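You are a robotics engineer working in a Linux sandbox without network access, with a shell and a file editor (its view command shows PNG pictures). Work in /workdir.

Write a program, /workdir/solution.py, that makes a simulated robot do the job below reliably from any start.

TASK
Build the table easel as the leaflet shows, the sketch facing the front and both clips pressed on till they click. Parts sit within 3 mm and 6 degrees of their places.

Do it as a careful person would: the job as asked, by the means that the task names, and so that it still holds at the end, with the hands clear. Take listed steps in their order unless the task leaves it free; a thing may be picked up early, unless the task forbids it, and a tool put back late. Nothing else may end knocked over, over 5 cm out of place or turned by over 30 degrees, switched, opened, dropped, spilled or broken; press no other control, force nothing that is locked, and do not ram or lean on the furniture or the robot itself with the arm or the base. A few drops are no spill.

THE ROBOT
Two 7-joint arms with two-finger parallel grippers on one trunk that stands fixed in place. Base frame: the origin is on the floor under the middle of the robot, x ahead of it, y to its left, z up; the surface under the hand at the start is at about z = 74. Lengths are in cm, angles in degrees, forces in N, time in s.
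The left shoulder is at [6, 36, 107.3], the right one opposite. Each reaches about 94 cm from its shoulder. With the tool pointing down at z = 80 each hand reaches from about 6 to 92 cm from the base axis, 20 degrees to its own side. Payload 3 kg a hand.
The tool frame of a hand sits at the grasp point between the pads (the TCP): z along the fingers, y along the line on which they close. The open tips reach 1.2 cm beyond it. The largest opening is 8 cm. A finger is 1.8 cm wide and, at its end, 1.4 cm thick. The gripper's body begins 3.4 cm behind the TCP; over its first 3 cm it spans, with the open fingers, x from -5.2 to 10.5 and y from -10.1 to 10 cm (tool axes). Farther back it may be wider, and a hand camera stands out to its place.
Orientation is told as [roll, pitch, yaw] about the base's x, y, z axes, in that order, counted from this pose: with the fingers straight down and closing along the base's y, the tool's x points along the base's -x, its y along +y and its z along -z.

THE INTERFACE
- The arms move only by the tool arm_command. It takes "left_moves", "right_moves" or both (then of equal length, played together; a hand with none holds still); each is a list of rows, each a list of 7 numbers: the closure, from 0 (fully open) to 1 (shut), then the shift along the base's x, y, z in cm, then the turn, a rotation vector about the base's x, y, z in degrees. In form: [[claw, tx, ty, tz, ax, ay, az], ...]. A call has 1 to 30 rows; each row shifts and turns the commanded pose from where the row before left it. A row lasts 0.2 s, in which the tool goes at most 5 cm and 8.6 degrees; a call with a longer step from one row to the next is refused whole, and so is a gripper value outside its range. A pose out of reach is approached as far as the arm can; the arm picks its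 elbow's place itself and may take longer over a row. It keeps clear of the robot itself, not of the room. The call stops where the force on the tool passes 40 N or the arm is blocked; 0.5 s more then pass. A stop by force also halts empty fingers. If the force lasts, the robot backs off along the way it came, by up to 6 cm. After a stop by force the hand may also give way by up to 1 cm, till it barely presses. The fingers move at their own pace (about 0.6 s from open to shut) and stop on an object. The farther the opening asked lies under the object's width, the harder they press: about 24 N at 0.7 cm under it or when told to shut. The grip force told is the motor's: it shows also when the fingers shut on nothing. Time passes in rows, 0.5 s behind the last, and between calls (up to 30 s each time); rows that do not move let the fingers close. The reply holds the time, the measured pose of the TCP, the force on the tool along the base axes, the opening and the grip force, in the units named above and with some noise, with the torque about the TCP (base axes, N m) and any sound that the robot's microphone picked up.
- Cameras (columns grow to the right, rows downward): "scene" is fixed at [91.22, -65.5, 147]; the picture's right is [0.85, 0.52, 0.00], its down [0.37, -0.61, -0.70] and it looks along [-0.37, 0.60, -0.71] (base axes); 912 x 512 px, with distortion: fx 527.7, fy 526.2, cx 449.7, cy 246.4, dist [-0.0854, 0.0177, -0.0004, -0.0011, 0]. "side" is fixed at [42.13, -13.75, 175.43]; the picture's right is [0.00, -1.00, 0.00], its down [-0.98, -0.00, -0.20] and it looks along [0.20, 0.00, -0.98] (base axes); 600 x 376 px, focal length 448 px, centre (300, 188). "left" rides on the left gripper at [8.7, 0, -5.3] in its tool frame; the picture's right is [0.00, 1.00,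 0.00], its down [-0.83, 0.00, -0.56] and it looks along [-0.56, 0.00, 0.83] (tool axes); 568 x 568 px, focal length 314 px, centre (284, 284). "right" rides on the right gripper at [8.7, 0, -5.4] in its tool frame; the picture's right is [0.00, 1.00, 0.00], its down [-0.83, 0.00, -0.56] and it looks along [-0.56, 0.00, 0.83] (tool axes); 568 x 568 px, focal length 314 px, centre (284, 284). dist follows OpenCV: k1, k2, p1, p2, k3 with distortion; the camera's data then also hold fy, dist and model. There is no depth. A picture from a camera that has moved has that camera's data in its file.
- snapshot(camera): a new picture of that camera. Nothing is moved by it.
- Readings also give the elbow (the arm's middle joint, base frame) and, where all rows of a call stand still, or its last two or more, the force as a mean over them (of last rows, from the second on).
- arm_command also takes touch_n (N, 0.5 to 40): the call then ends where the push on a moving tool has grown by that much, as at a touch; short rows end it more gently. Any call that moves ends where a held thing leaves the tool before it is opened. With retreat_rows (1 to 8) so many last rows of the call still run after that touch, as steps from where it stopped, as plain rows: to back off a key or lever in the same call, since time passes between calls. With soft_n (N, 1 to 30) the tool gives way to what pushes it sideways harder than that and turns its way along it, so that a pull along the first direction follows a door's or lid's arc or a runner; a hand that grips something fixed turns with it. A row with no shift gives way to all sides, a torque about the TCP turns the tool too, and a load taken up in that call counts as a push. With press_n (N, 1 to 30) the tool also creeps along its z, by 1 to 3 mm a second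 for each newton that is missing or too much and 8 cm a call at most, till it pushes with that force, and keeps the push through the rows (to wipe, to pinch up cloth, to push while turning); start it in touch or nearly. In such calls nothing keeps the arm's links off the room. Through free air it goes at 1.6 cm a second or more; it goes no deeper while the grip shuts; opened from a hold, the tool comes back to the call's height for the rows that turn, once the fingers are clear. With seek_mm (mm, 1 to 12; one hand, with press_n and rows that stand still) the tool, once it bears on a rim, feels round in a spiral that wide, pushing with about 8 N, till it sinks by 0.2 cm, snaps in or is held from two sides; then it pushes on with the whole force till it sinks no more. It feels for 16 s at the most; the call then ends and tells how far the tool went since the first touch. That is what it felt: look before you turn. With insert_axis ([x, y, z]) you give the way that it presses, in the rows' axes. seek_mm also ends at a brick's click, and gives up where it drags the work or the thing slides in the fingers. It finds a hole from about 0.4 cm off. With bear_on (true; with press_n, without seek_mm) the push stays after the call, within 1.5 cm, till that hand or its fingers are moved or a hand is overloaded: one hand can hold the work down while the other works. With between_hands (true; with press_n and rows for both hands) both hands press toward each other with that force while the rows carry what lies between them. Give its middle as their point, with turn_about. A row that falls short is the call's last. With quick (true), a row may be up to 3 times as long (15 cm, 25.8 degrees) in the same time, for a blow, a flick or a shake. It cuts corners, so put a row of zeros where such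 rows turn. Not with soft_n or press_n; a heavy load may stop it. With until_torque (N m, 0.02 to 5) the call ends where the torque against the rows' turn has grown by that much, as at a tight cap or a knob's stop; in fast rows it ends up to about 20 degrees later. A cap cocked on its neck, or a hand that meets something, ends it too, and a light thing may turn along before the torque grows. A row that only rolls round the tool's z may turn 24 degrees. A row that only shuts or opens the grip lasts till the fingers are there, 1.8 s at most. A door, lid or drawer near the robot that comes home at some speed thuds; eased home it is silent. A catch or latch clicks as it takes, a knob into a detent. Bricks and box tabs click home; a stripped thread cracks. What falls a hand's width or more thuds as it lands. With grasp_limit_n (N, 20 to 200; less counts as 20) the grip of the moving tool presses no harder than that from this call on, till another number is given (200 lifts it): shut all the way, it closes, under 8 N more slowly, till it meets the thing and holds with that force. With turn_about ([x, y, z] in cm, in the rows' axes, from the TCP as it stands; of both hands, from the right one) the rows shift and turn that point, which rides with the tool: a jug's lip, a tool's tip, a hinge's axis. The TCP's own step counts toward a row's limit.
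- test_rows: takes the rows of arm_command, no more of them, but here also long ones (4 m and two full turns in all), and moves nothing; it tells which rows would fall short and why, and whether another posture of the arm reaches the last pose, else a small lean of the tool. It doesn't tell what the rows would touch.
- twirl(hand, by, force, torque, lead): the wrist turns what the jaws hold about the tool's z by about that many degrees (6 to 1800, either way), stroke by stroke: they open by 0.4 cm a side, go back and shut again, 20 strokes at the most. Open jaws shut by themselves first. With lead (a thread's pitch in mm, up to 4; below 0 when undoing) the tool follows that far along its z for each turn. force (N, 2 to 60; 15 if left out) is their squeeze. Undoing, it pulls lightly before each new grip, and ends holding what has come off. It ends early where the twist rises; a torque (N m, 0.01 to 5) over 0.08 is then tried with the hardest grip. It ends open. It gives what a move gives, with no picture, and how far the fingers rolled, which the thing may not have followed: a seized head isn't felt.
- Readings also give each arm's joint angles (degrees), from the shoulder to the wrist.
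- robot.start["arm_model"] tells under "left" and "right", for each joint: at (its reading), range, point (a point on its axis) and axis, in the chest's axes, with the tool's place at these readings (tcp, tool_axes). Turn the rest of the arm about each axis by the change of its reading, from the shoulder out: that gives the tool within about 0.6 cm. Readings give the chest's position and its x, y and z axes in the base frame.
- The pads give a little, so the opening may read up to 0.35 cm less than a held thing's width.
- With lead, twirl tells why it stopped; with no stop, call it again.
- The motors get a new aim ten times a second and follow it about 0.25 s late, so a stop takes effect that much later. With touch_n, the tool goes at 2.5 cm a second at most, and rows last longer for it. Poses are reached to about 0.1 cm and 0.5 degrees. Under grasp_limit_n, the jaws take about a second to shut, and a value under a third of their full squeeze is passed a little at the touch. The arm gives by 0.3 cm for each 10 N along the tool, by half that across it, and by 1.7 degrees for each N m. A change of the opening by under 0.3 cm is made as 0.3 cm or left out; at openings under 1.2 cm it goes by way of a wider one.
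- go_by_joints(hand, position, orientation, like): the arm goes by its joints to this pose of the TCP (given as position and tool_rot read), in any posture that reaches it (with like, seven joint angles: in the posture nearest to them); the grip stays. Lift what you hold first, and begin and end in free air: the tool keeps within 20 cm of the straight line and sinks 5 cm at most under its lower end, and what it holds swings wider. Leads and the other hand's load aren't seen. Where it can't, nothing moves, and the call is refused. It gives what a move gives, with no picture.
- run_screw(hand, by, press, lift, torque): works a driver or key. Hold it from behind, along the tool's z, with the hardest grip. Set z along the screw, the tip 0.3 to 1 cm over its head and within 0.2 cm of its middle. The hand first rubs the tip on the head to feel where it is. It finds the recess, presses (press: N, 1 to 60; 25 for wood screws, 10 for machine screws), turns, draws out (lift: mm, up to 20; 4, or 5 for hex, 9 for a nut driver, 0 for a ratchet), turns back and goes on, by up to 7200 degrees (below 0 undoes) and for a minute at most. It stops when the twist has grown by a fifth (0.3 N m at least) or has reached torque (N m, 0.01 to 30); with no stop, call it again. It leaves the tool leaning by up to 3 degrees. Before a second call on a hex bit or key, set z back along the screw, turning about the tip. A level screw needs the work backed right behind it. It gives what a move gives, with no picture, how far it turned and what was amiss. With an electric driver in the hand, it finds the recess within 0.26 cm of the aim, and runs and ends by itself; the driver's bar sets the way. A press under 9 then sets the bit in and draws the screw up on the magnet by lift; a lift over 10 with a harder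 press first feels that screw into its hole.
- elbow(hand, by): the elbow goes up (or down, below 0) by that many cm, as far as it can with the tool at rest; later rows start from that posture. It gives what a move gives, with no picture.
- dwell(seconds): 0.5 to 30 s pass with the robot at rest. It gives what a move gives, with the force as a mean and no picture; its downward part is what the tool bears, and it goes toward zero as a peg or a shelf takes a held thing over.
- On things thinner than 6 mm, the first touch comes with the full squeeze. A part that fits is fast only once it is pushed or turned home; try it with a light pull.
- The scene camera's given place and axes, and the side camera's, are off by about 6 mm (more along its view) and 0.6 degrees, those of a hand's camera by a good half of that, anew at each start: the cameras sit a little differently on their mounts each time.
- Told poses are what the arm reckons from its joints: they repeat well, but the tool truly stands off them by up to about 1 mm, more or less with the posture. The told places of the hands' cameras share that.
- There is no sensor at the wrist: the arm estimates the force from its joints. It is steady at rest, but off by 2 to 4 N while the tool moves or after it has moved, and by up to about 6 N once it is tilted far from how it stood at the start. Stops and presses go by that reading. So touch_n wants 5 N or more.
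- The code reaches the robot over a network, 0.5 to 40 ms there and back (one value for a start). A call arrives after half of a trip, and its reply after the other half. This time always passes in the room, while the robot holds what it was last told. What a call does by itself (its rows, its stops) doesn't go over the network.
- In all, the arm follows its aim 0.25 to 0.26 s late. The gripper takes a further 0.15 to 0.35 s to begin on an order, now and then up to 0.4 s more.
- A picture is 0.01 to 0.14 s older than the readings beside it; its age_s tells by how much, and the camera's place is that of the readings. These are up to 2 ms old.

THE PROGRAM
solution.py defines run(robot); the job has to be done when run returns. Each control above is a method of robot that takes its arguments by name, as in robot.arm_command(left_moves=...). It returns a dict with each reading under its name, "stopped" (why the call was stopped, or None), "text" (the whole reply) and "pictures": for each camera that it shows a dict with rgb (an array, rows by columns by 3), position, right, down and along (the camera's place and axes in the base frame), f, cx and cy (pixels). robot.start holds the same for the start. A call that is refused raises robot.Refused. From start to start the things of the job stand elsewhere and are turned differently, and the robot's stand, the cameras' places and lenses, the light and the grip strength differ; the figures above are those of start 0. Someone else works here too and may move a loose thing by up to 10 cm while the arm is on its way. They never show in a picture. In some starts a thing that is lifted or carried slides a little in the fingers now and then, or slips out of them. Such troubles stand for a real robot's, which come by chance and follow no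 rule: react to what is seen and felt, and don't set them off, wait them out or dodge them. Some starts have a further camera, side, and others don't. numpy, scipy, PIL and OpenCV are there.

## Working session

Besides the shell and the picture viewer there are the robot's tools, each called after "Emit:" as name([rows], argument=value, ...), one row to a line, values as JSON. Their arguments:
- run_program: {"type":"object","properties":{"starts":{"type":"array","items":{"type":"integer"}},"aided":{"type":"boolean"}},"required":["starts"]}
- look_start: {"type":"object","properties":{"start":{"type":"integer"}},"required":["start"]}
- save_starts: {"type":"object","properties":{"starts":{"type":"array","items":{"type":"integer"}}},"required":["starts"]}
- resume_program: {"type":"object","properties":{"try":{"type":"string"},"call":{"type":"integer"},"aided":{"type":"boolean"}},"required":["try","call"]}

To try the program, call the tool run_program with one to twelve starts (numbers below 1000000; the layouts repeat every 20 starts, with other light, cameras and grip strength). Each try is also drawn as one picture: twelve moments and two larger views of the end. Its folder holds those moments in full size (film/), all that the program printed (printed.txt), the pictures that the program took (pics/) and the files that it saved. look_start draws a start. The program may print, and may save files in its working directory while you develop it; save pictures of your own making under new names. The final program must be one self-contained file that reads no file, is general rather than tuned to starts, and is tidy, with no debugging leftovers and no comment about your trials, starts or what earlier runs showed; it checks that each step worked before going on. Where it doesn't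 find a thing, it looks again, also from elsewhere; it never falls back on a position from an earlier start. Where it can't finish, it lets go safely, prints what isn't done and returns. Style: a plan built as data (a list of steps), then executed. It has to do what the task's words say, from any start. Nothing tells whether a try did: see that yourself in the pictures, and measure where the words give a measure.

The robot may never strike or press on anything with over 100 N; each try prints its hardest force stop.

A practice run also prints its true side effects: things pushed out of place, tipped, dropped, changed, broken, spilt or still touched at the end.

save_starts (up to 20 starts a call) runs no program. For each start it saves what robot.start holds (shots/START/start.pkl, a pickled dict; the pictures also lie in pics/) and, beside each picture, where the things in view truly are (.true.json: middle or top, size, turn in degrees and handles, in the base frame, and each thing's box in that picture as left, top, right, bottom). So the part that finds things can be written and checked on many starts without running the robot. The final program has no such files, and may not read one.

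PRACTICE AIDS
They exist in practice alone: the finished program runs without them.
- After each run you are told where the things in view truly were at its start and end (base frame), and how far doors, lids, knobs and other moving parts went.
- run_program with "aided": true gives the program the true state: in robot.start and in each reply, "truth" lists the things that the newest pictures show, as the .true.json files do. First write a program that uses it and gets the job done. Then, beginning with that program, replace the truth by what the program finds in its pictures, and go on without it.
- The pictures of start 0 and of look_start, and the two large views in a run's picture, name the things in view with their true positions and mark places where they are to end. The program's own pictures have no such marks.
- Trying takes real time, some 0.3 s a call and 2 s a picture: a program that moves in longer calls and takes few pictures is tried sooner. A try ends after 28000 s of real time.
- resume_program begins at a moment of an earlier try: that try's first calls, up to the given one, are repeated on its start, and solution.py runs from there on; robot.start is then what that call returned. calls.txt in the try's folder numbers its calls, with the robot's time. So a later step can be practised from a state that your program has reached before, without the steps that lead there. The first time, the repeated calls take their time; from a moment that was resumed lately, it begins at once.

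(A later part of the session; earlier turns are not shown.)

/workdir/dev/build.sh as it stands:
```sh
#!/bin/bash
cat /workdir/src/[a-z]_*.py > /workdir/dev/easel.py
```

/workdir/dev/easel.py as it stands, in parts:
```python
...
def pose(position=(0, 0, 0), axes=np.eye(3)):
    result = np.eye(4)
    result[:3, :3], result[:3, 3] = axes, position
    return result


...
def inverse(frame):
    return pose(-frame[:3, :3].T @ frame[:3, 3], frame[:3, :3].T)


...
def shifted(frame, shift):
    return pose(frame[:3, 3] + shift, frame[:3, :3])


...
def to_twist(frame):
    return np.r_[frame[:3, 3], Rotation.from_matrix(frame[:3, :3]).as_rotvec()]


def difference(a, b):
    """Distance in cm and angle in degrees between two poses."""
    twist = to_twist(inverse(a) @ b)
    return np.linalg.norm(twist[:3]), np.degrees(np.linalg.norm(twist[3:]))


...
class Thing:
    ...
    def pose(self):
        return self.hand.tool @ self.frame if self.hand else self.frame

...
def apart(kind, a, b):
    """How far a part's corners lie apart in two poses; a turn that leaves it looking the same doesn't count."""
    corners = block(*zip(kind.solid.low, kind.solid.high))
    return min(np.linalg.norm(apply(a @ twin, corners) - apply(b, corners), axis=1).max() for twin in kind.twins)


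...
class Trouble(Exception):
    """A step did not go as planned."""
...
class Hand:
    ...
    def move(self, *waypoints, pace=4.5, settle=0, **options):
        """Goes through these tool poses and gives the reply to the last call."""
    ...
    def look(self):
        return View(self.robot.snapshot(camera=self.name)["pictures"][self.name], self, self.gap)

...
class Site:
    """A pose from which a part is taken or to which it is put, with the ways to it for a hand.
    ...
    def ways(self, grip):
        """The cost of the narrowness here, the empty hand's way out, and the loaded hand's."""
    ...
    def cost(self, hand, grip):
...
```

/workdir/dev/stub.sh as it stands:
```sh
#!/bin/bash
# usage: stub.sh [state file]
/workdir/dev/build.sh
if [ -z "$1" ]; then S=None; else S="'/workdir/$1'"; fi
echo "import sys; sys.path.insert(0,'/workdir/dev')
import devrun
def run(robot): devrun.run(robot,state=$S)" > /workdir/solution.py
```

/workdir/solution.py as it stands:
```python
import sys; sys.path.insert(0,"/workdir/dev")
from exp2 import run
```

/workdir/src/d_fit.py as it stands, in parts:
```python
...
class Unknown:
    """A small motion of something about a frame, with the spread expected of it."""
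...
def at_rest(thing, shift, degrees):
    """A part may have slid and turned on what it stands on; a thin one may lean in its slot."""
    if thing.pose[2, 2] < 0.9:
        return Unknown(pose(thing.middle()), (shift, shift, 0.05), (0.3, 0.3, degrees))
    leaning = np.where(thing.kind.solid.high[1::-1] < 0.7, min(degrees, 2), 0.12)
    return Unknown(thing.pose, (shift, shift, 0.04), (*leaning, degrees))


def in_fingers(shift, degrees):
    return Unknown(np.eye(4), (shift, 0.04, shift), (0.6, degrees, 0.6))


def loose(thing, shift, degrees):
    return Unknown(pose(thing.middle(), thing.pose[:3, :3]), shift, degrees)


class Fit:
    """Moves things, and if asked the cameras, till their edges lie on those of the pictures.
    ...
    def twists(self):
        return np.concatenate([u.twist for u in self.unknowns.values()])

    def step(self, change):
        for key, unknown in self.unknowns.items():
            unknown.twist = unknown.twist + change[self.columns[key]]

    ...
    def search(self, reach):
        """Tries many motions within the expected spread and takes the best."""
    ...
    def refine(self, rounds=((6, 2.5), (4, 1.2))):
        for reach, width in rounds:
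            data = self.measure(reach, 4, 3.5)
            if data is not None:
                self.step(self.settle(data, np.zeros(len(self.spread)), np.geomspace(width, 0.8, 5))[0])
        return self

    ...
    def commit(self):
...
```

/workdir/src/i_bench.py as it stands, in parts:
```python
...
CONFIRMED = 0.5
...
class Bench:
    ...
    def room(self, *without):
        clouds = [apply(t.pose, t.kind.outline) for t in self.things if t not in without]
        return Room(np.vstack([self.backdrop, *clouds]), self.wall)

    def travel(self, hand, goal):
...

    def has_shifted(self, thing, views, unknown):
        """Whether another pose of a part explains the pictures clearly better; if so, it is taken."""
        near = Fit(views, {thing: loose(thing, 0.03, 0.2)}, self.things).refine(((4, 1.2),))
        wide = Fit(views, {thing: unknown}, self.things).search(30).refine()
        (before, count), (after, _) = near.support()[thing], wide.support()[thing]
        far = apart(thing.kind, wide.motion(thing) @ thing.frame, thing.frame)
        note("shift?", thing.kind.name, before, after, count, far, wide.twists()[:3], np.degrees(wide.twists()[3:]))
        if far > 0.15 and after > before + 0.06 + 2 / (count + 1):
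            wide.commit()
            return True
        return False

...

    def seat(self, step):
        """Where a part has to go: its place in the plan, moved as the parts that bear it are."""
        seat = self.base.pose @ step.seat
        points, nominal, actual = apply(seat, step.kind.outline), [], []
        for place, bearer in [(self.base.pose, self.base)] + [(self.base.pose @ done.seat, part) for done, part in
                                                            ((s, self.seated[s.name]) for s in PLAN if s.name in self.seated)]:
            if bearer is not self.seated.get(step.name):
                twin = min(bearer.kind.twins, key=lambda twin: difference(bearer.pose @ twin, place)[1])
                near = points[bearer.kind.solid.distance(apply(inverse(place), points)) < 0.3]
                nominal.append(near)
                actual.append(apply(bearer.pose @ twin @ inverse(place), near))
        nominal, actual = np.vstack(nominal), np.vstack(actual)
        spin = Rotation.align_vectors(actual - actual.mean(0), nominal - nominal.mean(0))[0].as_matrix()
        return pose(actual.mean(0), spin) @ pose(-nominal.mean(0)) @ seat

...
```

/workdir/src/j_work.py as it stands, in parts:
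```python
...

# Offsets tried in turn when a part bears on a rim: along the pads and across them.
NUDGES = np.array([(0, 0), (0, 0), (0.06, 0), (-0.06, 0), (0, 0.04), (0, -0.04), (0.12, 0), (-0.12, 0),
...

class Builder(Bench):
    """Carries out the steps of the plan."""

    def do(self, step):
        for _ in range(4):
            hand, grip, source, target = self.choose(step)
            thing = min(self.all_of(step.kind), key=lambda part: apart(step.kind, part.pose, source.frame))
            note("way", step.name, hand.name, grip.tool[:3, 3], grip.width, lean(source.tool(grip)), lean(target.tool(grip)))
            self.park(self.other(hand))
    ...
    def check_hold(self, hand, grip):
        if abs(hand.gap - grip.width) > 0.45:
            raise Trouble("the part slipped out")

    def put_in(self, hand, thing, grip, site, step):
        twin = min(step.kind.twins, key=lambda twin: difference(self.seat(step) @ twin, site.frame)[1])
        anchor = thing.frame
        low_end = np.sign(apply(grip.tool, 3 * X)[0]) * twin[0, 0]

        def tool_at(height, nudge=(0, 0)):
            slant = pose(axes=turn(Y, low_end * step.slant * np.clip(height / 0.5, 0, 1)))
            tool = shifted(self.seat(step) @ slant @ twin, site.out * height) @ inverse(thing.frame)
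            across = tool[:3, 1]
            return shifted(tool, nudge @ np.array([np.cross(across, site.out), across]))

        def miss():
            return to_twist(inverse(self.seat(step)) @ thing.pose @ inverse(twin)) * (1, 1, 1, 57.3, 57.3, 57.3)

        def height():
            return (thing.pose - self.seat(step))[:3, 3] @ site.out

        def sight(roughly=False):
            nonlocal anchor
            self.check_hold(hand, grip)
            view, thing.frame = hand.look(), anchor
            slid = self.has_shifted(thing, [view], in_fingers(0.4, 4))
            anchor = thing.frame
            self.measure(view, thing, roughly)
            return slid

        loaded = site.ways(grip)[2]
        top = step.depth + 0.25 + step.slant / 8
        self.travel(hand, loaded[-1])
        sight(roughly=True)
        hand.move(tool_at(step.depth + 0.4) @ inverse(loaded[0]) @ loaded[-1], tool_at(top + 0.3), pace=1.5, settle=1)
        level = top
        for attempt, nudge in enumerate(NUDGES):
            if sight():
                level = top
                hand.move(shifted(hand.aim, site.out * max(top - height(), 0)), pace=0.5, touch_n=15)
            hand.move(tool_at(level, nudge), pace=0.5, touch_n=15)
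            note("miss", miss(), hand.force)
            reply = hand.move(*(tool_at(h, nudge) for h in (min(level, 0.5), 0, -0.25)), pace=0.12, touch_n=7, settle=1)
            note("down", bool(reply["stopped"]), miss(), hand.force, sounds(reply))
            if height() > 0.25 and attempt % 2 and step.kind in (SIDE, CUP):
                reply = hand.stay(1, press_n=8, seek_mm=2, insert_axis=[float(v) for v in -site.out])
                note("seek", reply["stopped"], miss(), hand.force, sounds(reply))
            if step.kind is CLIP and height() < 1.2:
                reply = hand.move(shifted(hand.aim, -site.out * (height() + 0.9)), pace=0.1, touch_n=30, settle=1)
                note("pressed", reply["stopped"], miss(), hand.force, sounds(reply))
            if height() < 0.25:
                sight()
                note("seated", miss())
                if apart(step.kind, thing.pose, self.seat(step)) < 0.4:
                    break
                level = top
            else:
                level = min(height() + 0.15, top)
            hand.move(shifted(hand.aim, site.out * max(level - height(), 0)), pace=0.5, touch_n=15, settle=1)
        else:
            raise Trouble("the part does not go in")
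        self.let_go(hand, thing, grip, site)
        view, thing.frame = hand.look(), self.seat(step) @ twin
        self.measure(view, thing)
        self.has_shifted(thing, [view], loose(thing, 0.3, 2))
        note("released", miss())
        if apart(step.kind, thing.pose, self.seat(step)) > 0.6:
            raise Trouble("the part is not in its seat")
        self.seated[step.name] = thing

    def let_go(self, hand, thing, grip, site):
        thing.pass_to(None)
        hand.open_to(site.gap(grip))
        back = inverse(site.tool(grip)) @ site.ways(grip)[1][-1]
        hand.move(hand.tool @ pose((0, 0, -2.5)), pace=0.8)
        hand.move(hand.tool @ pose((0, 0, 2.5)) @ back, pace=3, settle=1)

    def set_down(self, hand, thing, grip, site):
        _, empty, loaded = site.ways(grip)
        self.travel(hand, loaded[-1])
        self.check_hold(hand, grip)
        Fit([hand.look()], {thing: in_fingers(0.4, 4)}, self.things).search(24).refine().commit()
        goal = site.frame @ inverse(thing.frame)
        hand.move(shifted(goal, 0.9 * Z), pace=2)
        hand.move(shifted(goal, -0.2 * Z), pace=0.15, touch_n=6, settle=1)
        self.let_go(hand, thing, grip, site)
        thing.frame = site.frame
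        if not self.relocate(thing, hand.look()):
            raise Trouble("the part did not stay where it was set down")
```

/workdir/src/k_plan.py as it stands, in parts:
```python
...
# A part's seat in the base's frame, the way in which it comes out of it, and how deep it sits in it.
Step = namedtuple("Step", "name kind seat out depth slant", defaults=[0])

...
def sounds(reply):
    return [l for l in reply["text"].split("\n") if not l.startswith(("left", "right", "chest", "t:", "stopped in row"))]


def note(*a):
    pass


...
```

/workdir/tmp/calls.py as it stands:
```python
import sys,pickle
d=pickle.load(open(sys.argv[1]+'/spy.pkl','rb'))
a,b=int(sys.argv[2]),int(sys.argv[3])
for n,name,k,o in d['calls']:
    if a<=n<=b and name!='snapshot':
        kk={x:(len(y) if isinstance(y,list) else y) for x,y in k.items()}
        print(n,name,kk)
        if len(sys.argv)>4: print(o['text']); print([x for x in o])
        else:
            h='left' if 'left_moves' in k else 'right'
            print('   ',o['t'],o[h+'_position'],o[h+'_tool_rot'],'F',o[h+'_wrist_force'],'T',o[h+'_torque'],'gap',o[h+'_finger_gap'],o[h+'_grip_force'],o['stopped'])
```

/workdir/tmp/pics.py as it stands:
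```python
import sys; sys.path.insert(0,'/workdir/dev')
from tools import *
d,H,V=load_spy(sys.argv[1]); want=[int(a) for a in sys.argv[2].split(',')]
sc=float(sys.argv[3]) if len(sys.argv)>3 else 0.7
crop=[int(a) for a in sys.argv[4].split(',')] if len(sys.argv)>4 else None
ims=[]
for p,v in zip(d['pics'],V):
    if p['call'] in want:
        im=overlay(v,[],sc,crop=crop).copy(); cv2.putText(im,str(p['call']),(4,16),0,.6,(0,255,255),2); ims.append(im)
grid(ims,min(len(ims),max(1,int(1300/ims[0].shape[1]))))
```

View /workdir/tmp/a.png

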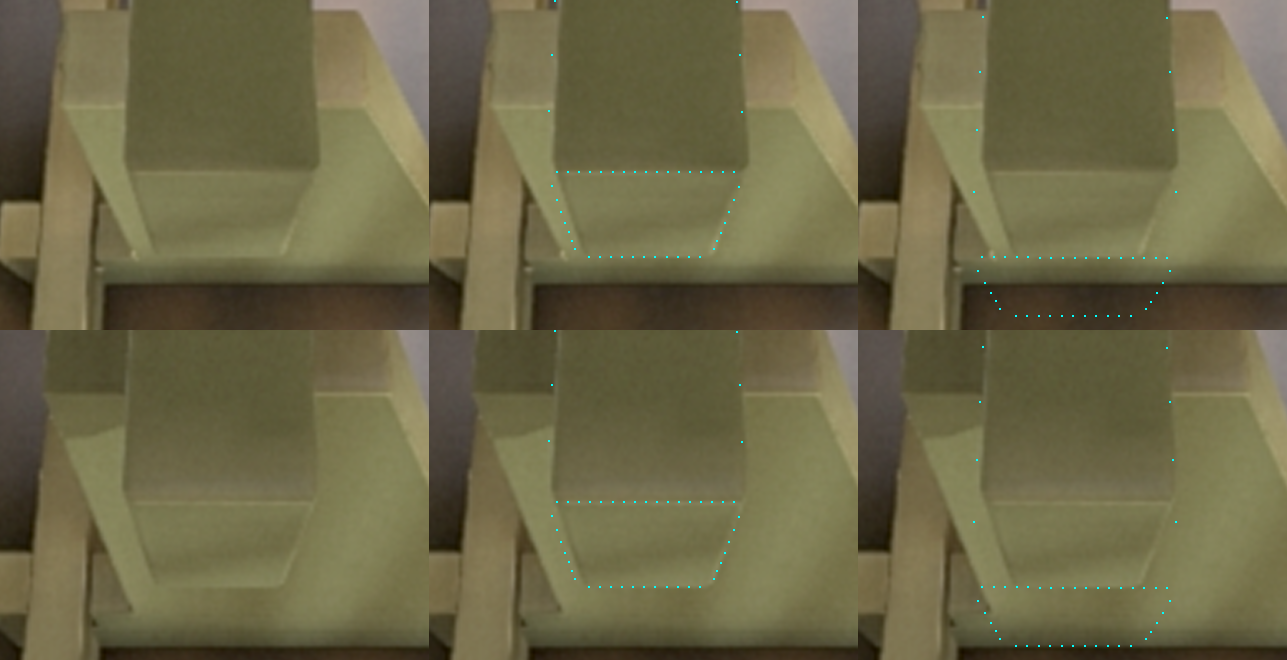

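```bash
cd /workdir; python - <<'E'
p='src/i_bench.py'; s=open(p).read()
a=s.index('    def has_shifted(self'); b=s.index('    def seat(self')
s=s[:a]+'''    def refit(self, thing, views, slight, large):
        """Adjusts a part's pose slightly, or by much if that explains the pictures clearly better.

        Gives the share of its edges that the pictures then confirm.
        """
        near = Fit(views, {thing: slight}, self.things).refine()
        wide = Fit(views, {thing: large}, self.things).search(36).refine()
        (before, count), (after, _) = near.support()[thing], wide.support()[thing]
        note("refit", thing.kind.name, before, after, count, wide.twists()[:3], np.degrees(wide.twists()[3:]))
        (wide if after > before + 0.05 + 2 / (count + 1) else near).commit()
        return max(before, after)

    def measure_easel(self, views, roughly=False):
        """Corrects the poses of the base and the parts on it; tells whether it is still there."""
        base, riders = self.base, dict.fromkeys(self.seated.values(), self.base)
        if roughly:
            Fit(views, {base: at_rest(base, 0.5, 1.6)}, self.things, riders).search(20).commit()
        unknowns = {base: at_rest(base, 0.12, 0.4), **{part: at_rest(part, 0.02, 0.2) for part in riders}}
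        fit = Fit(views, unknowns, self.things, riders).refine(((8, 3), (4, 1.5), (4, 1.2)))
        support = fit.support()
        note("measure", *((t.kind.name, support[t]) for t in support))
        fit.commit()
        shares, counts = np.transpose(list(support.values()))
        return shares @ counts > CONFIRMED * counts.sum()

'''+s[b:]
open(p,'w').write(s)

p='src/d_fit.py'; s=open(p).read()
s=s.replace('''    return Unknown(np.eye(4), (shift, 0.04, shift), (0.6, degrees, 0.6))''','''    """A part may slide along the pads and turn about their middle, but hardly otherwise."""
    return Unknown(pose(0.3 * Z), (shift, 0.04, shift), (0.4, degrees, 0.4))''')
open(p,'w').write(s)

p='src/j_work.py'; s=open(p).read()
a=s.index('    def put_in('); b=s.index('    def let_go')
s=s[:a]+'''    def put_in(self, hand, thing, grip, site, step):
        twin = min(step.kind.twins, key=lambda twin: difference(self.seat(step) @ twin, site.frame)[1])
        for nudges in NUDGES:
            grip, site = self.line_up(hand, thing, grip, site, step, twin)
            if self.feed(hand, thing, grip, step, twin, nudges):
                break
        else:
            raise Trouble("the part does not go in")
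        if step.kind is SIDE:
            self.push_aside(hand)
        self.let_go(hand, thing, grip, site)
        view, thing.frame = hand.look(), self.seat(step) @ twin
        self.measure_easel([view])
        self.refit(thing, [view], at_rest(thing, 0.08, 0.5), loose(thing, 0.3, 2))
        note("released", self.miss(thing, step))
        if apart(step.kind, thing.pose, self.seat(step)) > 0.6:
            raise Trouble("the part is not in its seat")
        self.seated[step.name] = thing

    def miss(self, thing, step):
        twin = min(step.kind.twins, key=lambda twin: difference(self.seat(step) @ twin, thing.pose)[1])
        return to_twist(inverse(self.seat(step)) @ thing.pose @ inverse(twin)) * (1, 1, 1, 57.3, 57.3, 57.3)

    def line_up(self, hand, thing, grip, site, step, twin):
        """Brings a part over its seat and measures both; gives the grip as it is now and the site."""
        hover = site.ways(grip)[2][-1]
        self.travel(hand, shifted(hover, 4 * Z + 2 * hover[:3, 1]))
        views = [hand.look()]
        hand.move(hover, pace=2.5, settle=1)
        views.append(hand.look())
        self.check_hold(hand, grip)
        self.refit(thing, views, in_fingers(0.02, 0.2), in_fingers(0.5, 5))
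        if not self.measure_easel(views[1:], roughly=True):
            raise Trouble("the easel has been moved")
        site = Site(step.kind, self.seat(step) @ twin, self.room(thing), site.out, step.depth)
        actual = grip._replace(tool=inverse(thing.frame))
        grip = actual if site.cost(hand, actual) < np.inf else grip
        if site.cost(hand, grip) == np.inf:
            raise Trouble("there is no room for the hand at the seat")
        loaded = site.ways(grip)[2]
        hand.move(*reversed(loaded), pace=1.5, settle=1)
        return grip, site

    def feed(self, hand, thing, grip, step, twin, nudges):
        """Lowers a part into its seat, lifting and shifting it a little whenever it bears on a rim."""
        out = self.base.pose[:3, :3] @ step.out

        def tool_at(height):
            axes = (seat @ twin @ grip.tool)[:3, :3]
            aside = nudge @ np.array([np.cross(axes[:, 1], out), axes[:, 1]])
            return pose(seat[:3, 3] + height * out + aside - axes @ thing.frame[:3, 3], axes)

        def height():
            return (thing.pose[:3, 3] - seat[:3, 3]) @ out

        for nudge in np.array(nudges):
            self.check_hold(hand, grip)
            self.measure_easel([hand.look()])
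            seat = self.seat(step)
            hand.move(tool_at(height()), pace=0.5, touch_n=15)
            note("miss", self.miss(thing, step), hand.force)
            reply = hand.move(tool_at(-0.25), pace=0.12, touch_n=7, settle=1)
            note("down", bool(reply["stopped"]), self.miss(thing, step), hand.force, sounds(reply))
            if step.kind is CLIP and height() < 1.2:
                reply = hand.move(tool_at(-0.9), pace=0.1, touch_n=30, settle=1)
                note("pressed", reply["stopped"], self.miss(thing, step), hand.force, sounds(reply))
            self.refit(thing, [hand.look()], in_fingers(0.005, 0.1), in_fingers(0.01, 4))
            note("now", self.miss(thing, step))
            if height() < 0.25:
                return True
            hand.move(shifted(hand.aim, 0.25 * out), pace=0.5, touch_n=15, settle=1)
        hand.move(shifted(hand.aim, (step.depth + 1.2 - height()) * out), pace=0.5, touch_n=15)
        return False

    def push_aside(self, hand):
        """Sets a side against the right wall of its slot, so that the two stand just as far apart as the notches."""
        start, right = hand.aim, self.base.pose[:3, 0]
        hand.move(shifted(start, 0.25 * Z), shifted(start, 0.25 * Z + 0.2 * right), pace=0.15, settle=1)
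        note("aside", hand.force)
        hand.move(shifted(start, 0.12 * right), pace=0.15, touch_n=7, settle=1)

'''+s[b:]
a=s.index('# Offsets tried'); b=s.index('class Builder')
s=s[:a]+'''# Offsets tried in turn when a part bears on a rim, along the pads and across them. Each row starts from above.
NUDGES = [
    [(0, 0), (0.07, 0), (-0.07, 0)],
    [(0, -0.06), (0.14, -0.03), (-0.14, -0.03)],
    [(0, 0.06), (-0.07, 0.05), (0.07, 0.05)],
    [(0, 0), (0.2, 0), (-0.2, 0)],
    [(0, 0.11), (0, -0.11), (0.27, 0), (-0.27, 0)],
]


'''+s[b:]
s=s.replace('''Fit([hand.look()], {thing: in_fingers(0.4, 4)}, self.things).search(24).refine().commit()''','''self.refit(thing, [hand.look()], in_fingers(0.02, 0.2), in_fingers(0.5, 5))''')
open(p,'w').write(s)
p='src/k_plan.py'; s=open(p).read()
s=s.replace('"name kind seat out depth slant", defaults=[0])','"name kind seat out depth")')
open(p,'w').write(s)
E
dev/stub.sh runs/011_start17/state_20.pkl
```

```text
(no output)
```

Emit:
resume_program(try="runs/011_start17", call=20)

```text
start 17: the program ran to its end; ended at 162 s after 109 calls; force stops 0; side effects: none; picture: runs/014_start17/film.png
truly, at the start (base frame, cm): easel base middle [63.1, 0.3, 75.0], turned -87.0 degrees; easel side middle [68.9, 29.2, 82.1], turned -89.0 degrees; easel side middle [69.1, 21.2, 82.1], turned -89.0 degrees; cross rail middle [45.7, 22.6, 75.4], turned -99.0 degrees; cross rail middle [54.0, 24.8, 76.2], turned -89.0 degrees; pencil ledge middle [41.5, -1.2, 75.1], turned 96.0 degrees; drawing board middle [66.2, -26.7, 82.2], turned -86.0 degrees; stump cup middle [48.6, -0.9, 77.0], turned -173.0 degrees; board clip middle [58.7, -23.2, 77.9], turned -86.0 degrees; board clip middle [59.3, -31.2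, 77.9], turned -86.0 degrees; slotted rack middle [64.0, 25.0, 74.9], turned -89.0 degrees; board holder middle [62.2, -26.9, 76.0], turned -86.0 degrees; easel leaflet middle [89.9, 13.3, 87.3], turned -89.0 degrees; eraser pack middle [72.0, -47.0, 74.9], turned -83.0 degrees
truly, at the end (base frame, cm): easel base middle [63.1, 0.3, 75.0], turned -87.0 degrees; easel side middle [62.6, 8.2, 82.3], turned -87.0 degrees; easel side middle [56.9, 6.5, 79.1], turned -84.0 degrees; cross rail middle [67.8, 2.9, 77.8], turned -86.0 degrees; cross rail middle [65.2, 1.9, 87.5], turned -87.0 degrees; pencil ledge middle [41.1, -1.8, 75.1], turned 100.0 degrees; drawing board middle [66.2, -26.7, 82.2], turned -86.0 degrees; stump cup middle [48.6, -0.9, 77.0], turned -173.0 degrees; board clip middle [58.7, -23.2, 77.9], turned -86.0 degrees; board clip middle [59.3, -31.2, 77.9], turned -86.0 degrees; board holder middle [62.2, -26.9, 76.0], turned -86.0 degrees; brown mailer left front ear middle [46.1, -57.9, 74.1], turned to -0.0 degrees (shut 90.0, open 0.0); slotted rack middle [64.0, 25.0, 74.9], turned -89.0 degrees; brown mailer left inner wall middle [54.6, -51.6, 74.1], turned to 0.0 degrees (shut 90.0, open 0.0); brown mailer left wall top middle [54.6, -54.5, 74.1], turned to 0.0 degrees (shut 90.0, open 0.0); brown mailer left outer wall middle [54.6, -57.5, 74.1], turned to -0.0 degrees (shut 90.0, open 0.0)
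truly, parts that move: brown mailer left inner wall turns from 90 (shut) to 0 (open) degrees: 0 at the start, 0 to 0 on the way, 0 at the end; brown mailer left wall top turns from 90 (shut) to 0 (open) degrees: 0 at the start, 0 to 0 on the way, 0 at the end; brown mailer left outer wall turns from 90 (shut) to 0 (open) degrees: -0 at the start, -0 to -0 on the way, -0 at the end; brown mailer left front ear turns from 90 (shut) to 0 (open) degrees: -0 at the start, -0 to -0 on the way, -0 at the end
^^^^^^^^^
  File "/workdir/dev/easel.py", line 1217, in travel
    raise Trouble(f"the {hand.name} hand did not arrive ({stopped or 'out of reach'})")
easel.Trouble: the left hand did not arrive (stopped in row 1 (left hand): the held thing left the tool; the commanded pose is now the measured one)
```

```bash
cd /workdir; grep -v -e found -e measure -e relocate $(ls -d runs/* | tail -1)/log.txt | cut -c1-200
```

```text
20 22s ==== left side
20 22s way left side left [0 1.9 13] 0.9 0.1 0.11
29 40s gripped 0.87 23 [0 0.4 0.1]
35 47s refit side 0.87 0.88 452 [0 -0.04 0.03] [0.13 0.12 0.03]
38 49s miss [0.01 -0.04 1.58 -0.14 -0.03 0.08] [0.2 0.1 -1]
39 53s down True [-0.08 -0.03 0.1 -0.14 -0.03 -0.02] [-0.1 0.3 0.9] ()
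40 53s refit side 0.93 0.94 220 [0 0 0] [0.29 0.05 0.16]
40 53s now [-0.16 -0.02 0.1 -0.12 0.25 -0.19]
41 54s aside [-0.6 2.9 -0.9]
46 59s refit side 0.95 0.94 128 [-0.03 -0.05 -0.09] [0.47 0.07 -0.07]
46 59s released [0 -0.02 0.03 0.06 0.08 0.05]
46 59s ==== right side
46 59s way right side left [0 1.9 13] 0.9 0.03 0.19
53 66s gripped 0.85 23.2 [0.8 0.2 1.3]
59 73s refit side 0.92 0.91 452 [0 -0.04 0.04] [1.18 0.14 0.16]
62 76s miss [0.01 0.04 1.53 0.05 -0.16 0.13] [0.2 1.1 -0.7]
63 79s down False [-0.06 0.03 0.06 0.05 0.04 0.03] [-0.3 2.4 4.3] ()
64 79s refit side 0.96 0.96 221 [0 0 0] [0.09 -0.02 0.05]
64 79s now [-0.08 0.02 0.06 0.04 0.14 -0.03]
65 81s aside [1.3 4.9 0.7]
70 86s refit side 0.42 0.48 127 [0.09 0.38 0.12] [-0.94 0.45 0.24]
70 86s released [0.04 0.04 -0.01 -0.06 0.32 0.04]
70 86s ==== low rail
70 86s way low rail left [0.6 0 1.8] 0.9 0.41 0.19
77 98s gripped 0.87 23.1 [0.1 0.5 0.3]
83 104s refit rail 0.91 0.98 248 [0.02 -0.04 0.06] [-0.08 0.77 -0.01]
86 108s miss [-0.03 0.04 3.15 -0.12 0.06 -0.03] [0.2 1.1 0]
87 114s down False [-0.05 0.02 -0.15 -0.02 0.36 0.17] [-1.5 1.4 5.8] ()
88 114s refit rail 0.95 0.93 128 [0.01 -0.01 0] [0.11 0.36 -0.08]
88 114s now [-0.05 0.01 -0.15 -0.13 0.47 0.26]
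92 118s refit rail 0.95 0.99 138 [0.03 -0.05 -0.32] [0.64 -1.79 0.19]
92 118s released [-0.09 0.01 0.03 -0.31 -0.09 0.19]
92 118s ==== top rail
92 118s way top rail left [0 0 2.6] 0.9 1.11 0.12
99 128s gripped 0.86 22.8 [0.5 -0.2 1.8]
105 134s refit rail 0.91 0.91 246 [-0.01 -0.04 0.01] [0.13 0.23 -0.01]
108 136s miss [-0.03 0.02 3.21 0.11 0.06 -0.06] [0.5 0.5 0.8]
109 142s down True [0.05 0.03 0.74 0.32 0.16 -0.06] [0.4 0.6 1.1] ()
110 142s refit rail 0.31 0.9 124 [-0.03 0 -0.01] [-0.16 6.55 -0.01]
110 142s now [-0.18 0.04 0.76 0.48 6.71 -0.01]
113 144s miss [0 0.01 0.89 -0.15 6.52 0.16] [0.2 1.7 -0.8]
114 146s down False [0.04 -0.01 -0.24 -0.15 6.62 0.16] [0 1.3 0.3] ()
115 146s refit rail 0.91 0.86 139 [0 0 -0.01] [-0.07 -0.64 0.01]
115 146s now [0.04 -0.02 -0.24 -0.17 6.6 0.13]
119 150s refit rail 0.6 0.72 138 [0.41 -0.04 0.02] [-0.83 -0.23 -1.21]
119 150s released [0.33 -0.15 0.02 -0.65 -0.45 -0.93]
119 150s ==== ledge
119 150s way ledge left [-8.8 0 1.8] 2.9 22.47 21.83
126 159s gripped 2.89 23.1 [0.4 -0.1 0.4]
129 162s Traceback (most recent call last):
  File "/workdir/dev/devrun.py", line 38, in run
    try: (f or easel.run)(robot)
         ~~~~~~~~~~~~~~~~^^^^^^^
  File "/workdir/dev/easel.py", line 1549, in run
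    builder.do(step)
    ~~~~~~~~~~^^^^^^
  File "/workdir/dev/devrun.py", line 29, in logged
    return do(self,step,*a)
  File "/workdir/dev/easel.py", line 1368, in do
    return self.put_in(hand, thing, grip, target, step)
           ~~~~~~~~~~~^^^^^^^^^^^^^^^^^^^^^^^^^^^^^^^^^
  File "/workdir/dev/easel.py", line 1417, in put_in
    grip, site = self.line_up(hand, thing, grip, site, step, twin)
                 ~~~~~~~~~~~~^^^^^^^^^^^^^^^^^^^^^^^^^^^^^^^^^^^^^
  File "/workdir/dev/easel.py", line 1440, in line_up
    self.travel(hand, shifted(hover, 4 * Z + 2 * hover[:3, 1]))
    ~~~~~~~~~~~^^^^^^^^^^^^^^^^^^^^^^^^^^^^^^^^^^^^^^^^^^^^^^^^
  File "/workdir/dev/easel.py", line 1217, in travel
    raise Trouble(f"the {hand.name} hand did not arrive ({stopped or 'out of reach'})")

129 162s real 216.17
```

```bash
cd /workdir; python tmp/calls.py runs/014_start17 63 69 | cut -c1-130 | grep -v arm_command;python tmp/calls.py runs/014_start17 41 45 | cut -c1-130 | grep -v arm_command; python tmp/calls.py runs/014_start17 71 72 v | grep -v -e ^left -e ^right -e ^chest -e '^\[';python tmp/calls.py runs/014_start17 126 129 | cut -c1-230 | grep -v arm_command; python tmp/pics.py runs/014_start17 46,64,70,72,83,119 0.75
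```

```text
    79.4 [65.16, -3.09, 87.87] [1.3, 0.0, -176.4] F [-0.3, 2.4, 4.3] T [-0.13, 0.24, 0.0] gap 0.86 23.1 None
    81.0 [65.16, -3.24, 87.87] [1.0, 0.0, -176.5] F [1.3, 4.9, 0.7] T [-0.03, 0.2, -0.06] gap 0.86 22.6 None
    82.1 [65.16, -3.23, 87.86] [1.2, 0.0, -176.5] F [0.5, 4.2, 3.9] T [-0.06, 0.13, -0.11] gap 0.86 23.0 None
    83.5 [65.14, -3.2, 87.84] [1.2, 0.0, -176.5] F [0.5, 2.4, -0.1] T [-0.32, 0.04, 0.01] gap 1.86 0.1 None
    84.8 [65.15, -3.16, 90.24] [1.2, 0.0, -176.5] F [0.5, 0.9, -2.1] T [-0.08, 0.01, 0.01] gap 1.86 0.2 None
    85.9 [65.1, -3.09, 93.67] [1.2, 0.1, -176.5] F [0.6, 0.6, -1.0] T [-0.09, 0.01, 0.0] gap 1.86 0.0 None
    54.3 [64.51, 8.6, 88.1] [-0.1, -0.3, -176.6] F [-0.6, 2.9, -0.9] T [0.14, 0.07, 0.03] gap 0.87 23.0 None
    55.4 [64.49, 8.68, 87.86] [0.2, -0.1, -176.6] F [-1.2, 1.8, 0.4] T [0.02, 0.05, 0.09] gap 0.88 23.2 None
    56.5 [64.48, 8.64, 87.88] [0.7, 0.1, -176.6] F [-0.7, 0.4, -0.4] T [-0.11, 0.0, 0.01] gap 1.88 0.1 None
    57.8 [64.52, 8.61, 90.36] [0.7, 0.1, -176.6] F [-0.2, 1.2, -0.7] T [-0.25, 0.04, -0.04] gap 1.88 0.0 None
    58.9 [64.5, 8.59, 93.81] [0.7, 0.0, -176.6] F [-1.2, 0.9, -0.5] T [-0.2, -0.19, 0.04] gap 1.88 0.1 None
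71 arm_command {'left_moves': 15}
t: 92.7
    159.4 [42.52, -9.97, 75.67] [-0.2, 22.6, -83.7] F [0.4, -0.1, 0.4] T [0.01, -0.13, 0.09] gap 2.89 23.1 None
    160.7 [42.54, -9.97, 77.56] [-0.2, 22.5, -83.7] F [0.4, 2.3, -2.5] T [-0.26, 0.02, -0.04] gap 2.89 23.2 None
    161.4 [42.53, -9.99, 79.12] [-0.2, 22.5, -83.7] F [0.6, 0.9, -1.3] T [-0.09, -0.05, -0.08] gap 2.94 0.1 None
    162.1 [42.51, -9.97, 79.77] [-0.2, 22.6, -83.7] F [1.2, 1.2, -0.3] T [-0.19, 0.07, 0.04] gap 0.0 12.4 stopped in row 1 (left hand): the held thing left the tool; the commanded pose is now the measured one
```

View /workdir/tmp/a.png

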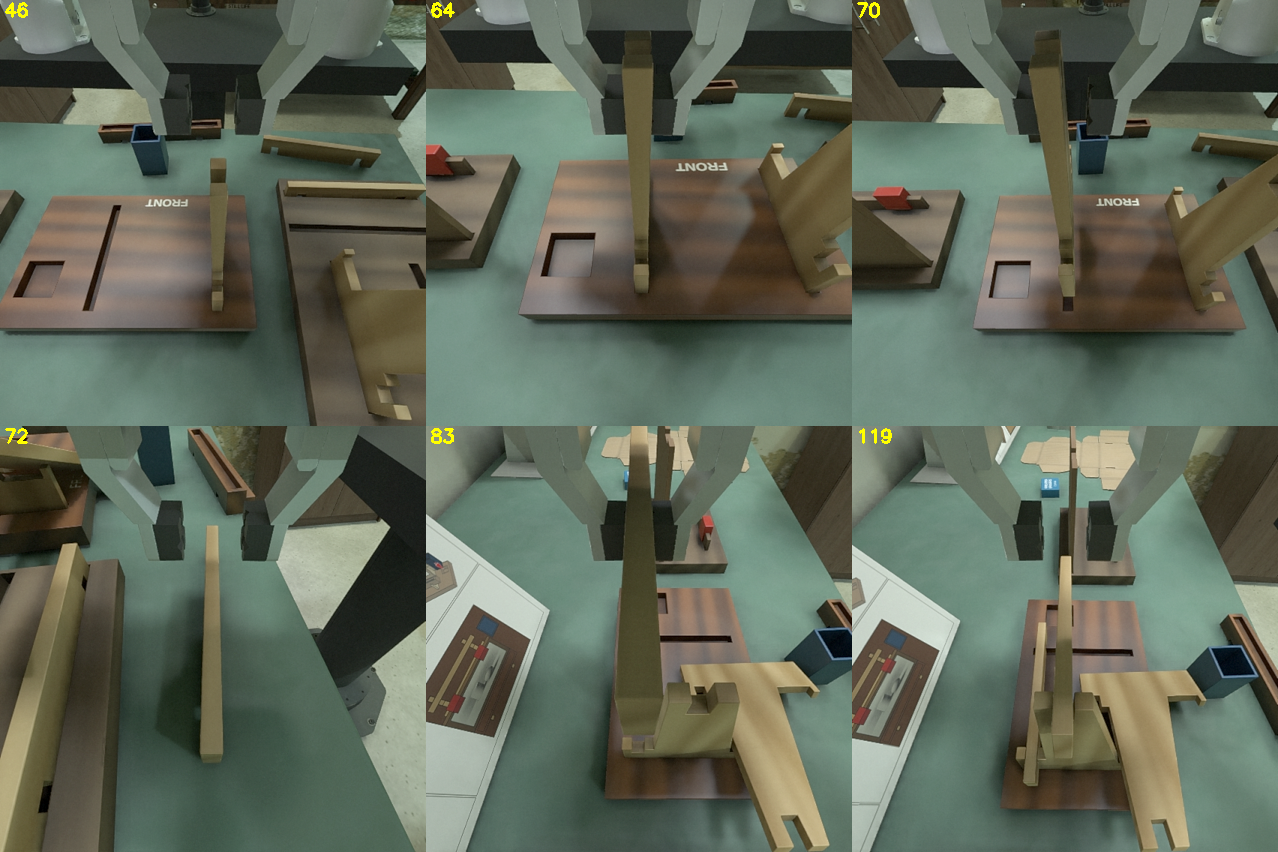

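```bash
cd /workdir; sed -n '40,50p' runs/014_start17/calls.txt; ls runs/014_start17/state*; cat > dev/exp3.py <<'E'
import sys; sys.path.insert(0,'/workdir/dev')
import cv2,numpy as np
def run(robot):
    out=open('log.txt','w'); ims=[]
    def go(rows,tag,**o):
        r=robot.arm_command(left_moves=rows,**o)
        out.write(f"{tag} {r['left_position']} {r['left_tool_rot']} F{r['left_wrist_force']} T{r['left_torque']} gap {r['left_finger_gap']} {r['left_grip_force']} {r['stopped']}\n")
        im=cv2.rotate(np.asarray(robot.snapshot(camera='left')['pictures']['left']['rgb'])[:,:,::-1].copy(),cv2.ROTATE_180)[20:300,144:424].copy()
        im=(255*(im/255)**.7).astype(np.uint8)
        cv2.putText(im,tag,(4,270),0,.6,(0,255,255),2); ims.append(im)
    c=lambda g:1-g/8
    go([[1,0,0,0,0,0,0]],'held')
    go([[c(1.9),0,0,0,0,0,0]],'open1.9')
    go([[c(1.9),0,0,.5,0,0,0]],'up.5')
    go([[c(1.9),0,0,-.5,0,0,0]],'down')
    go([[c(3),0,0,0,0,0,0]],'open3')
    go([[c(4.5),0,0,0,0,0,0]],'open4.5')
    go([[c(6),0,0,0,0,0,0]],'open6')
    go([[c(6),0,0,.8,0,0,0]],'up.8')
    cv2.imwrite('/workdir/tmp/a.png',np.vstack([np.hstack(ims[:4]),np.hstack(ims[4:])]))
E
echo 'import sys; sys.path.insert(0,"/workdir/dev")
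from exp3 import run' > solution.py
```

```text
40 52.7 s snapshot
41 54.3 s arm_command
42 55.4 s arm_command
43 56.5 s arm_command
44 57.8 s arm_command
45 58.9 s arm_command
46 58.9 s snapshot
47 60.6 s arm_command
48 60.6 s snapshot
49 61.8 s arm_command
50 63.9 s arm_command
runs/014_start17/state_119.pkl
runs/014_start17/state_20.pkl
runs/014_start17/state_46.pkl
runs/014_start17/state_70.pkl
runs/014_start17/state_92.pkl
```

Emit:
resume_program(try="runs/014_start17", call=66)

```text
start 17: the program ran to its end; ended at 90 s after 16 calls; force stops 0; side effects: none; picture: runs/015_start17/film.png
truly, at the start (base frame, cm): easel base middle [63.1, 0.3, 75.0], turned -87.0 degrees; easel side middle [68.9, 29.2, 82.1], turned -89.0 degrees; easel side middle [69.1, 21.2, 82.1], turned -89.0 degrees; cross rail middle [45.7, 22.6, 75.4], turned -99.0 degrees; cross rail middle [54.0, 24.8, 76.2], turned -89.0 degrees; pencil ledge middle [41.5, -1.2, 75.1], turned 96.0 degrees; drawing board middle [66.2, -26.7, 82.2], turned -86.0 degrees; stump cup middle [48.6, -0.9, 77.0], turned -173.0 degrees; board clip middle [58.7, -23.2, 77.9], turned -86.0 degrees; board clip middle [59.3, -31.2, 77.9], turned -86.0 degrees; slotted rack middle [64.0, 25.0, 74.9], turned -89.0 degrees; board holder middle [62.2, -26.9, 76.0], turned -86.0 degrees; easel leaflet middle [89.9, 13.3, 87.3], turned -89.0 degrees; eraser pack middle [72.0, -47.0, 74.9], turned -83.0 degrees
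truly, at the end (base frame, cm): easel base middle [63.1, 0.0, 75.0], turned -87.0 degrees; easel side middle [62.7, 8.5, 82.3], turned -87.0 degrees; easel side middle [63.4, -3.5, 82.3], turned -87.0 degrees; cross rail middle [45.7, 22.6, 75.4], turned -99.0 degrees; cross rail middle [54.0, 24.8, 76.2], turned -89.0 degrees; pencil ledge middle [41.5, -1.2, 75.1], turned 96.0 degrees; drawing board middle [66.2, -26.7, 82.2], turned -86.0 degrees; stump cup middle [48.6, -0.9, 77.0], turned -173.0 degrees; board clip middle [58.7, -23.2, 77.9], turned -86.0 degrees; board clip middle [59.3, -31.2, 77.9], turned -86.0 degrees; board holder middle [62.2, -26.9, 76.0], turned -86.0 degrees; easel leaflet middle [89.9, 13.3, 87.3], turned -89.0 degrees; slotted rack middle [64.0, 25.0, 74.9], turned -89.0 degrees; brown mailer left front ear middle [46.1, -57.9, 74.1], turned to -0.0 degrees (shut 90.0, open 0.0); brown mailer left inner wall middle [54.6, -51.6, 74.1], turned to 0.0 degrees (shut 90.0, open 0.0); brown mailer left wall top middle [54.6, -54.5, 74.1], turned to 0.0 degrees (shut 90.0, open 0.0)
truly, parts that move: brown mailer left inner wall turns from 90 (shut) to 0 (open) degrees: 0 at the start, 0 to 0 on the way, 0 at the end; brown mailer left wall top turns from 90 (shut) to 0 (open) degrees: 0 at the start, 0 to 0 on the way, 0 at the end; brown mailer left outer wall turns from 90 (shut) to 0 (open) degrees: -0 at the start, -0 to -0 on the way, -0 at the end; brown mailer left front ear turns from 90 (shut) to 0 (open) degrees: -0 at the start, -0 to -0 on the way, -0 at the end
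```

```bash
cd /workdir; cat $(ls -d runs/* | tail -1)/log.txt | cut -c1-200
```

```text
held [65.15, -3.23, 87.87] [1.2, 0.0, -176.5] F[0.4, 4.2, 3.9] T[-0.06, 0.12, -0.11] gap 0.86 23.0 None
open1.9 [65.14, -3.2, 87.85] [1.3, 0.0, -176.5] F[0.5, 2.4, 0.1] T[-0.23, -0.04, -0.01] gap 1.86 0.0 None
up.5 [65.19, -3.29, 88.14] [1.2, 0.0, -176.5] F[0.4, 2.6, -1.7] T[-0.32, 0.02, -0.07] gap 1.86 0.0 None
down [65.19, -3.26, 87.82] [1.3, 0.0, -176.5] F[0.6, 1.8, 3.8] T[-0.24, 0.13, 0.04] gap 1.87 0.1 None
open3 [65.2, -3.27, 87.76] [1.5, 0.1, -176.5] F[-0.2, 2.2, 3.3] T[-0.31, 0.0, 0.11] gap 2.96 0.1 None
open4.5 [65.22, -3.15, 87.7] [1.6, 0.1, -176.5] F[0.5, 3.4, 3.2] T[-0.33, 0.04, 0.14] gap 4.41 0.0 None
open6 [65.17, -3.29, 87.58] [1.6, 0.1, -176.5] F[0.9, 1.1, 0.1] T[-0.18, 0.14, 0.05] gap 6.01 0.1 None
up.8 [65.15, -3.26, 88.38] [1.6, 0.1, -176.5] F[0.3, 0.8, -1.8] T[-0.12, 0.01, -0.09] gap 6.01 0.1 None
```

View /workdir/tmp/a.png

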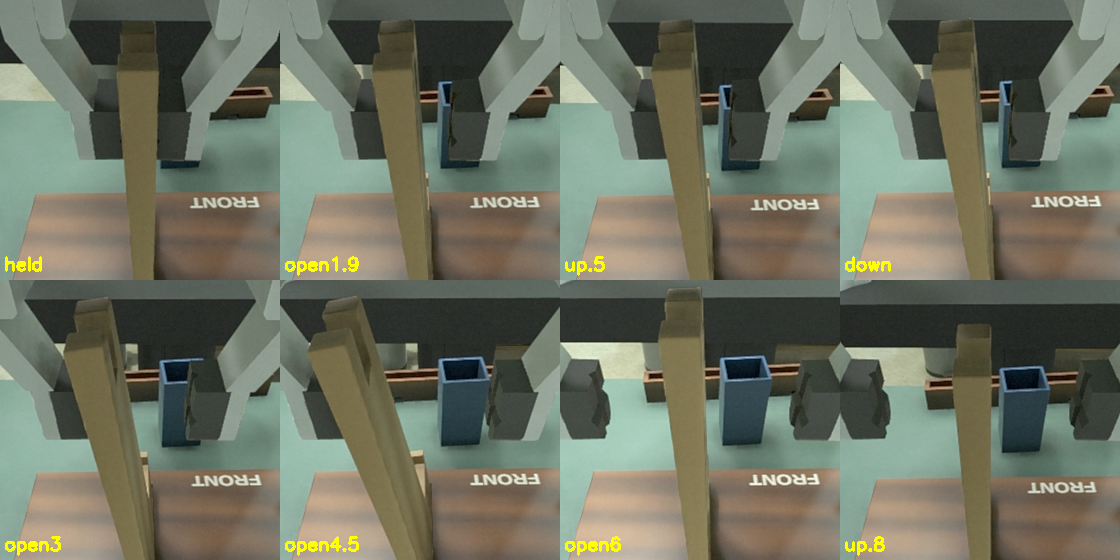

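```bash
cd /workdir; python - <<'E'
s=open('dev/exp3.py').read()
a=s.index("    go([[1,0,0,0,0,0,0]],'held')"); b=s.index("    cv2.imwrite")
s=s[:a]+'''    go([[1,0,.12,.1,0,0,0]],'unload')
    go([[c(1.9),0,0,0,0,0,0]],'open1.9')
    go([[1,0,0,0,0,0,0]],'shut')
    go([[c(1.9),0,0,0,0,0,0]],'open1.9')
    go([[c(1.9),0,0,-.15,0,0,0]]*3,'down.45')
    go([[c(1.9),0,0,-.15,0,0,0]]*2,'down.3')
    go([[c(1.9),0,0,.75,0,0,0]],'up')
    go([[c(1.9),0,0,.6,0,0,0]],'up')
'''+s[b:]
open('dev/exp3.py','w').write(s)
E
```

```text
(no output)
```

Emit:
resume_program(try="runs/014_start17", call=66)

```text
start 17: the program ran to its end; ended at 90 s after 16 calls; force stops 0; side effects: ez side1 is still touched; picture: runs/016_start17/film.png
truly, at the start (base frame, cm): easel base middle [63.1, 0.3, 75.0], turned -87.0 degrees; easel side middle [68.9, 29.2, 82.1], turned -89.0 degrees; easel side middle [69.1, 21.2, 82.1], turned -89.0 degrees; cross rail middle [45.7, 22.6, 75.4], turned -99.0 degrees; cross rail middle [54.0, 24.8, 76.2], turned -89.0 degrees; pencil ledge middle [41.5, -1.2, 75.1], turned 96.0 degrees; drawing board middle [66.2, -26.7, 82.2], turned -86.0 degrees; stump cup middle [48.6, -0.9, 77.0], turned -173.0 degrees; board clip middle [58.7, -23.2, 77.9], turned -86.0 degrees; board clip middle [59.3, -31.2, 77.9], turned -86.0 degrees; slotted rack middle [64.0, 25.0, 74.9], turned -89.0 degrees; board holder middle [62.2, -26.9, 76.0], turned -86.0 degrees; easel leaflet middle [89.9, 13.3, 87.3], turned -89.0 degrees; eraser pack middle [72.0, -47.0, 74.9], turned -83.0 degrees
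truly, at the end (base frame, cm): easel base middle [63.1, 0.3, 75.0], turned -87.0 degrees; easel side middle [62.6, 8.7, 82.3], turned -87.0 degrees; easel side middle [63.3, -3.5, 82.7], turned -87.0 degrees; cross rail middle [45.7, 22.6, 75.4], turned -99.0 degrees; cross rail middle [54.0, 24.8, 76.2], turned -89.0 degrees; pencil ledge middle [41.5, -1.2, 75.1], turned 96.0 degrees; drawing board middle [66.2, -26.7, 82.2], turned -86.0 degrees; stump cup middle [48.6, -0.9, 77.0], turned -173.0 degrees; board clip middle [58.7, -23.2, 77.9], turned -86.0 degrees; board clip middle [59.3, -31.2, 77.9], turned -86.0 degrees; board holder middle [62.2, -26.9, 76.0], turned -86.0 degrees; easel leaflet middle [89.9, 13.3, 87.3], turned -89.0 degrees; slotted rack middle [64.0, 25.0, 74.9], turned -89.0 degrees; brown mailer left front ear middle [46.1, -57.9, 74.1], turned to -0.0 degrees (shut 90.0, open 0.0); brown mailer left inner wall middle [54.6, -51.6, 74.1], turned to 0.0 degrees (shut 90.0, open 0.0); brown mailer left wall top middle [54.6, -54.5, 74.1], turned to 0.0 degrees (shut 90.0, open 0.0)
truly, parts that move: brown mailer left front ear turns from 90 (shut) to 0 (open) degrees: -0 at the start, -0 to -0 on the way, -0 at the end; brown mailer left inner wall turns from 90 (shut) to 0 (open) degrees: 0 at the start, 0 to 0 on the way, 0 at the end; brown mailer left wall top turns from 90 (shut) to 0 (open) degrees: 0 at the start, 0 to 0 on the way, 0 at the end
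```

```bash
cd /workdir; cat $(ls -d runs/* | tail -1)/log.txt | cut -c1-200
```

```text
unload [65.15, -3.12, 87.86] [1.4, 0.0, -176.4] F[1.3, 3.1, 2.7] T[-0.19, 0.1, -0.03] gap 0.86 22.8 None
open1.9 [65.14, -3.15, 87.83] [1.5, 0.0, -176.4] F[0.7, 2.0, 2.6] T[-0.31, 0.1, 0.05] gap 1.87 0.2 None
shut [65.14, -3.12, 87.86] [1.3, 0.0, -176.4] F[0.4, 3.0, 3.5] T[-0.17, 0.11, 0.09] gap 0.87 23.2 None
open1.9 [65.14, -3.13, 87.83] [1.3, 0.0, -176.4] F[0.7, 2.0, 2.2] T[-0.32, 0.11, 0.05] gap 1.87 0.4 None
down.45 [65.14, -3.29, 87.81] [1.5, 0.0, -176.5] F[-0.4, 2.1, 8.2] T[-0.47, 0.17, 0.08] gap 1.88 0.3 None
down.3 [65.18, -3.34, 87.79] [1.8, 0.1, -176.5] F[-2.0, 1.7, 13.1] T[-0.54, 0.22, 0.02] gap 1.89 0.6 None
up [65.16, -3.13, 87.83] [1.4, 0.0, -176.4] F[1.4, 1.6, 2.2] T[-0.28, 0.08, 0.01] gap 1.87 0.1 None
up [65.14, -3.17, 88.23] [1.2, 0.0, -176.4] F[-0.1, 1.4, -2.4] T[-0.18, -0.09, -0.07] gap 1.86 0.1 None
```

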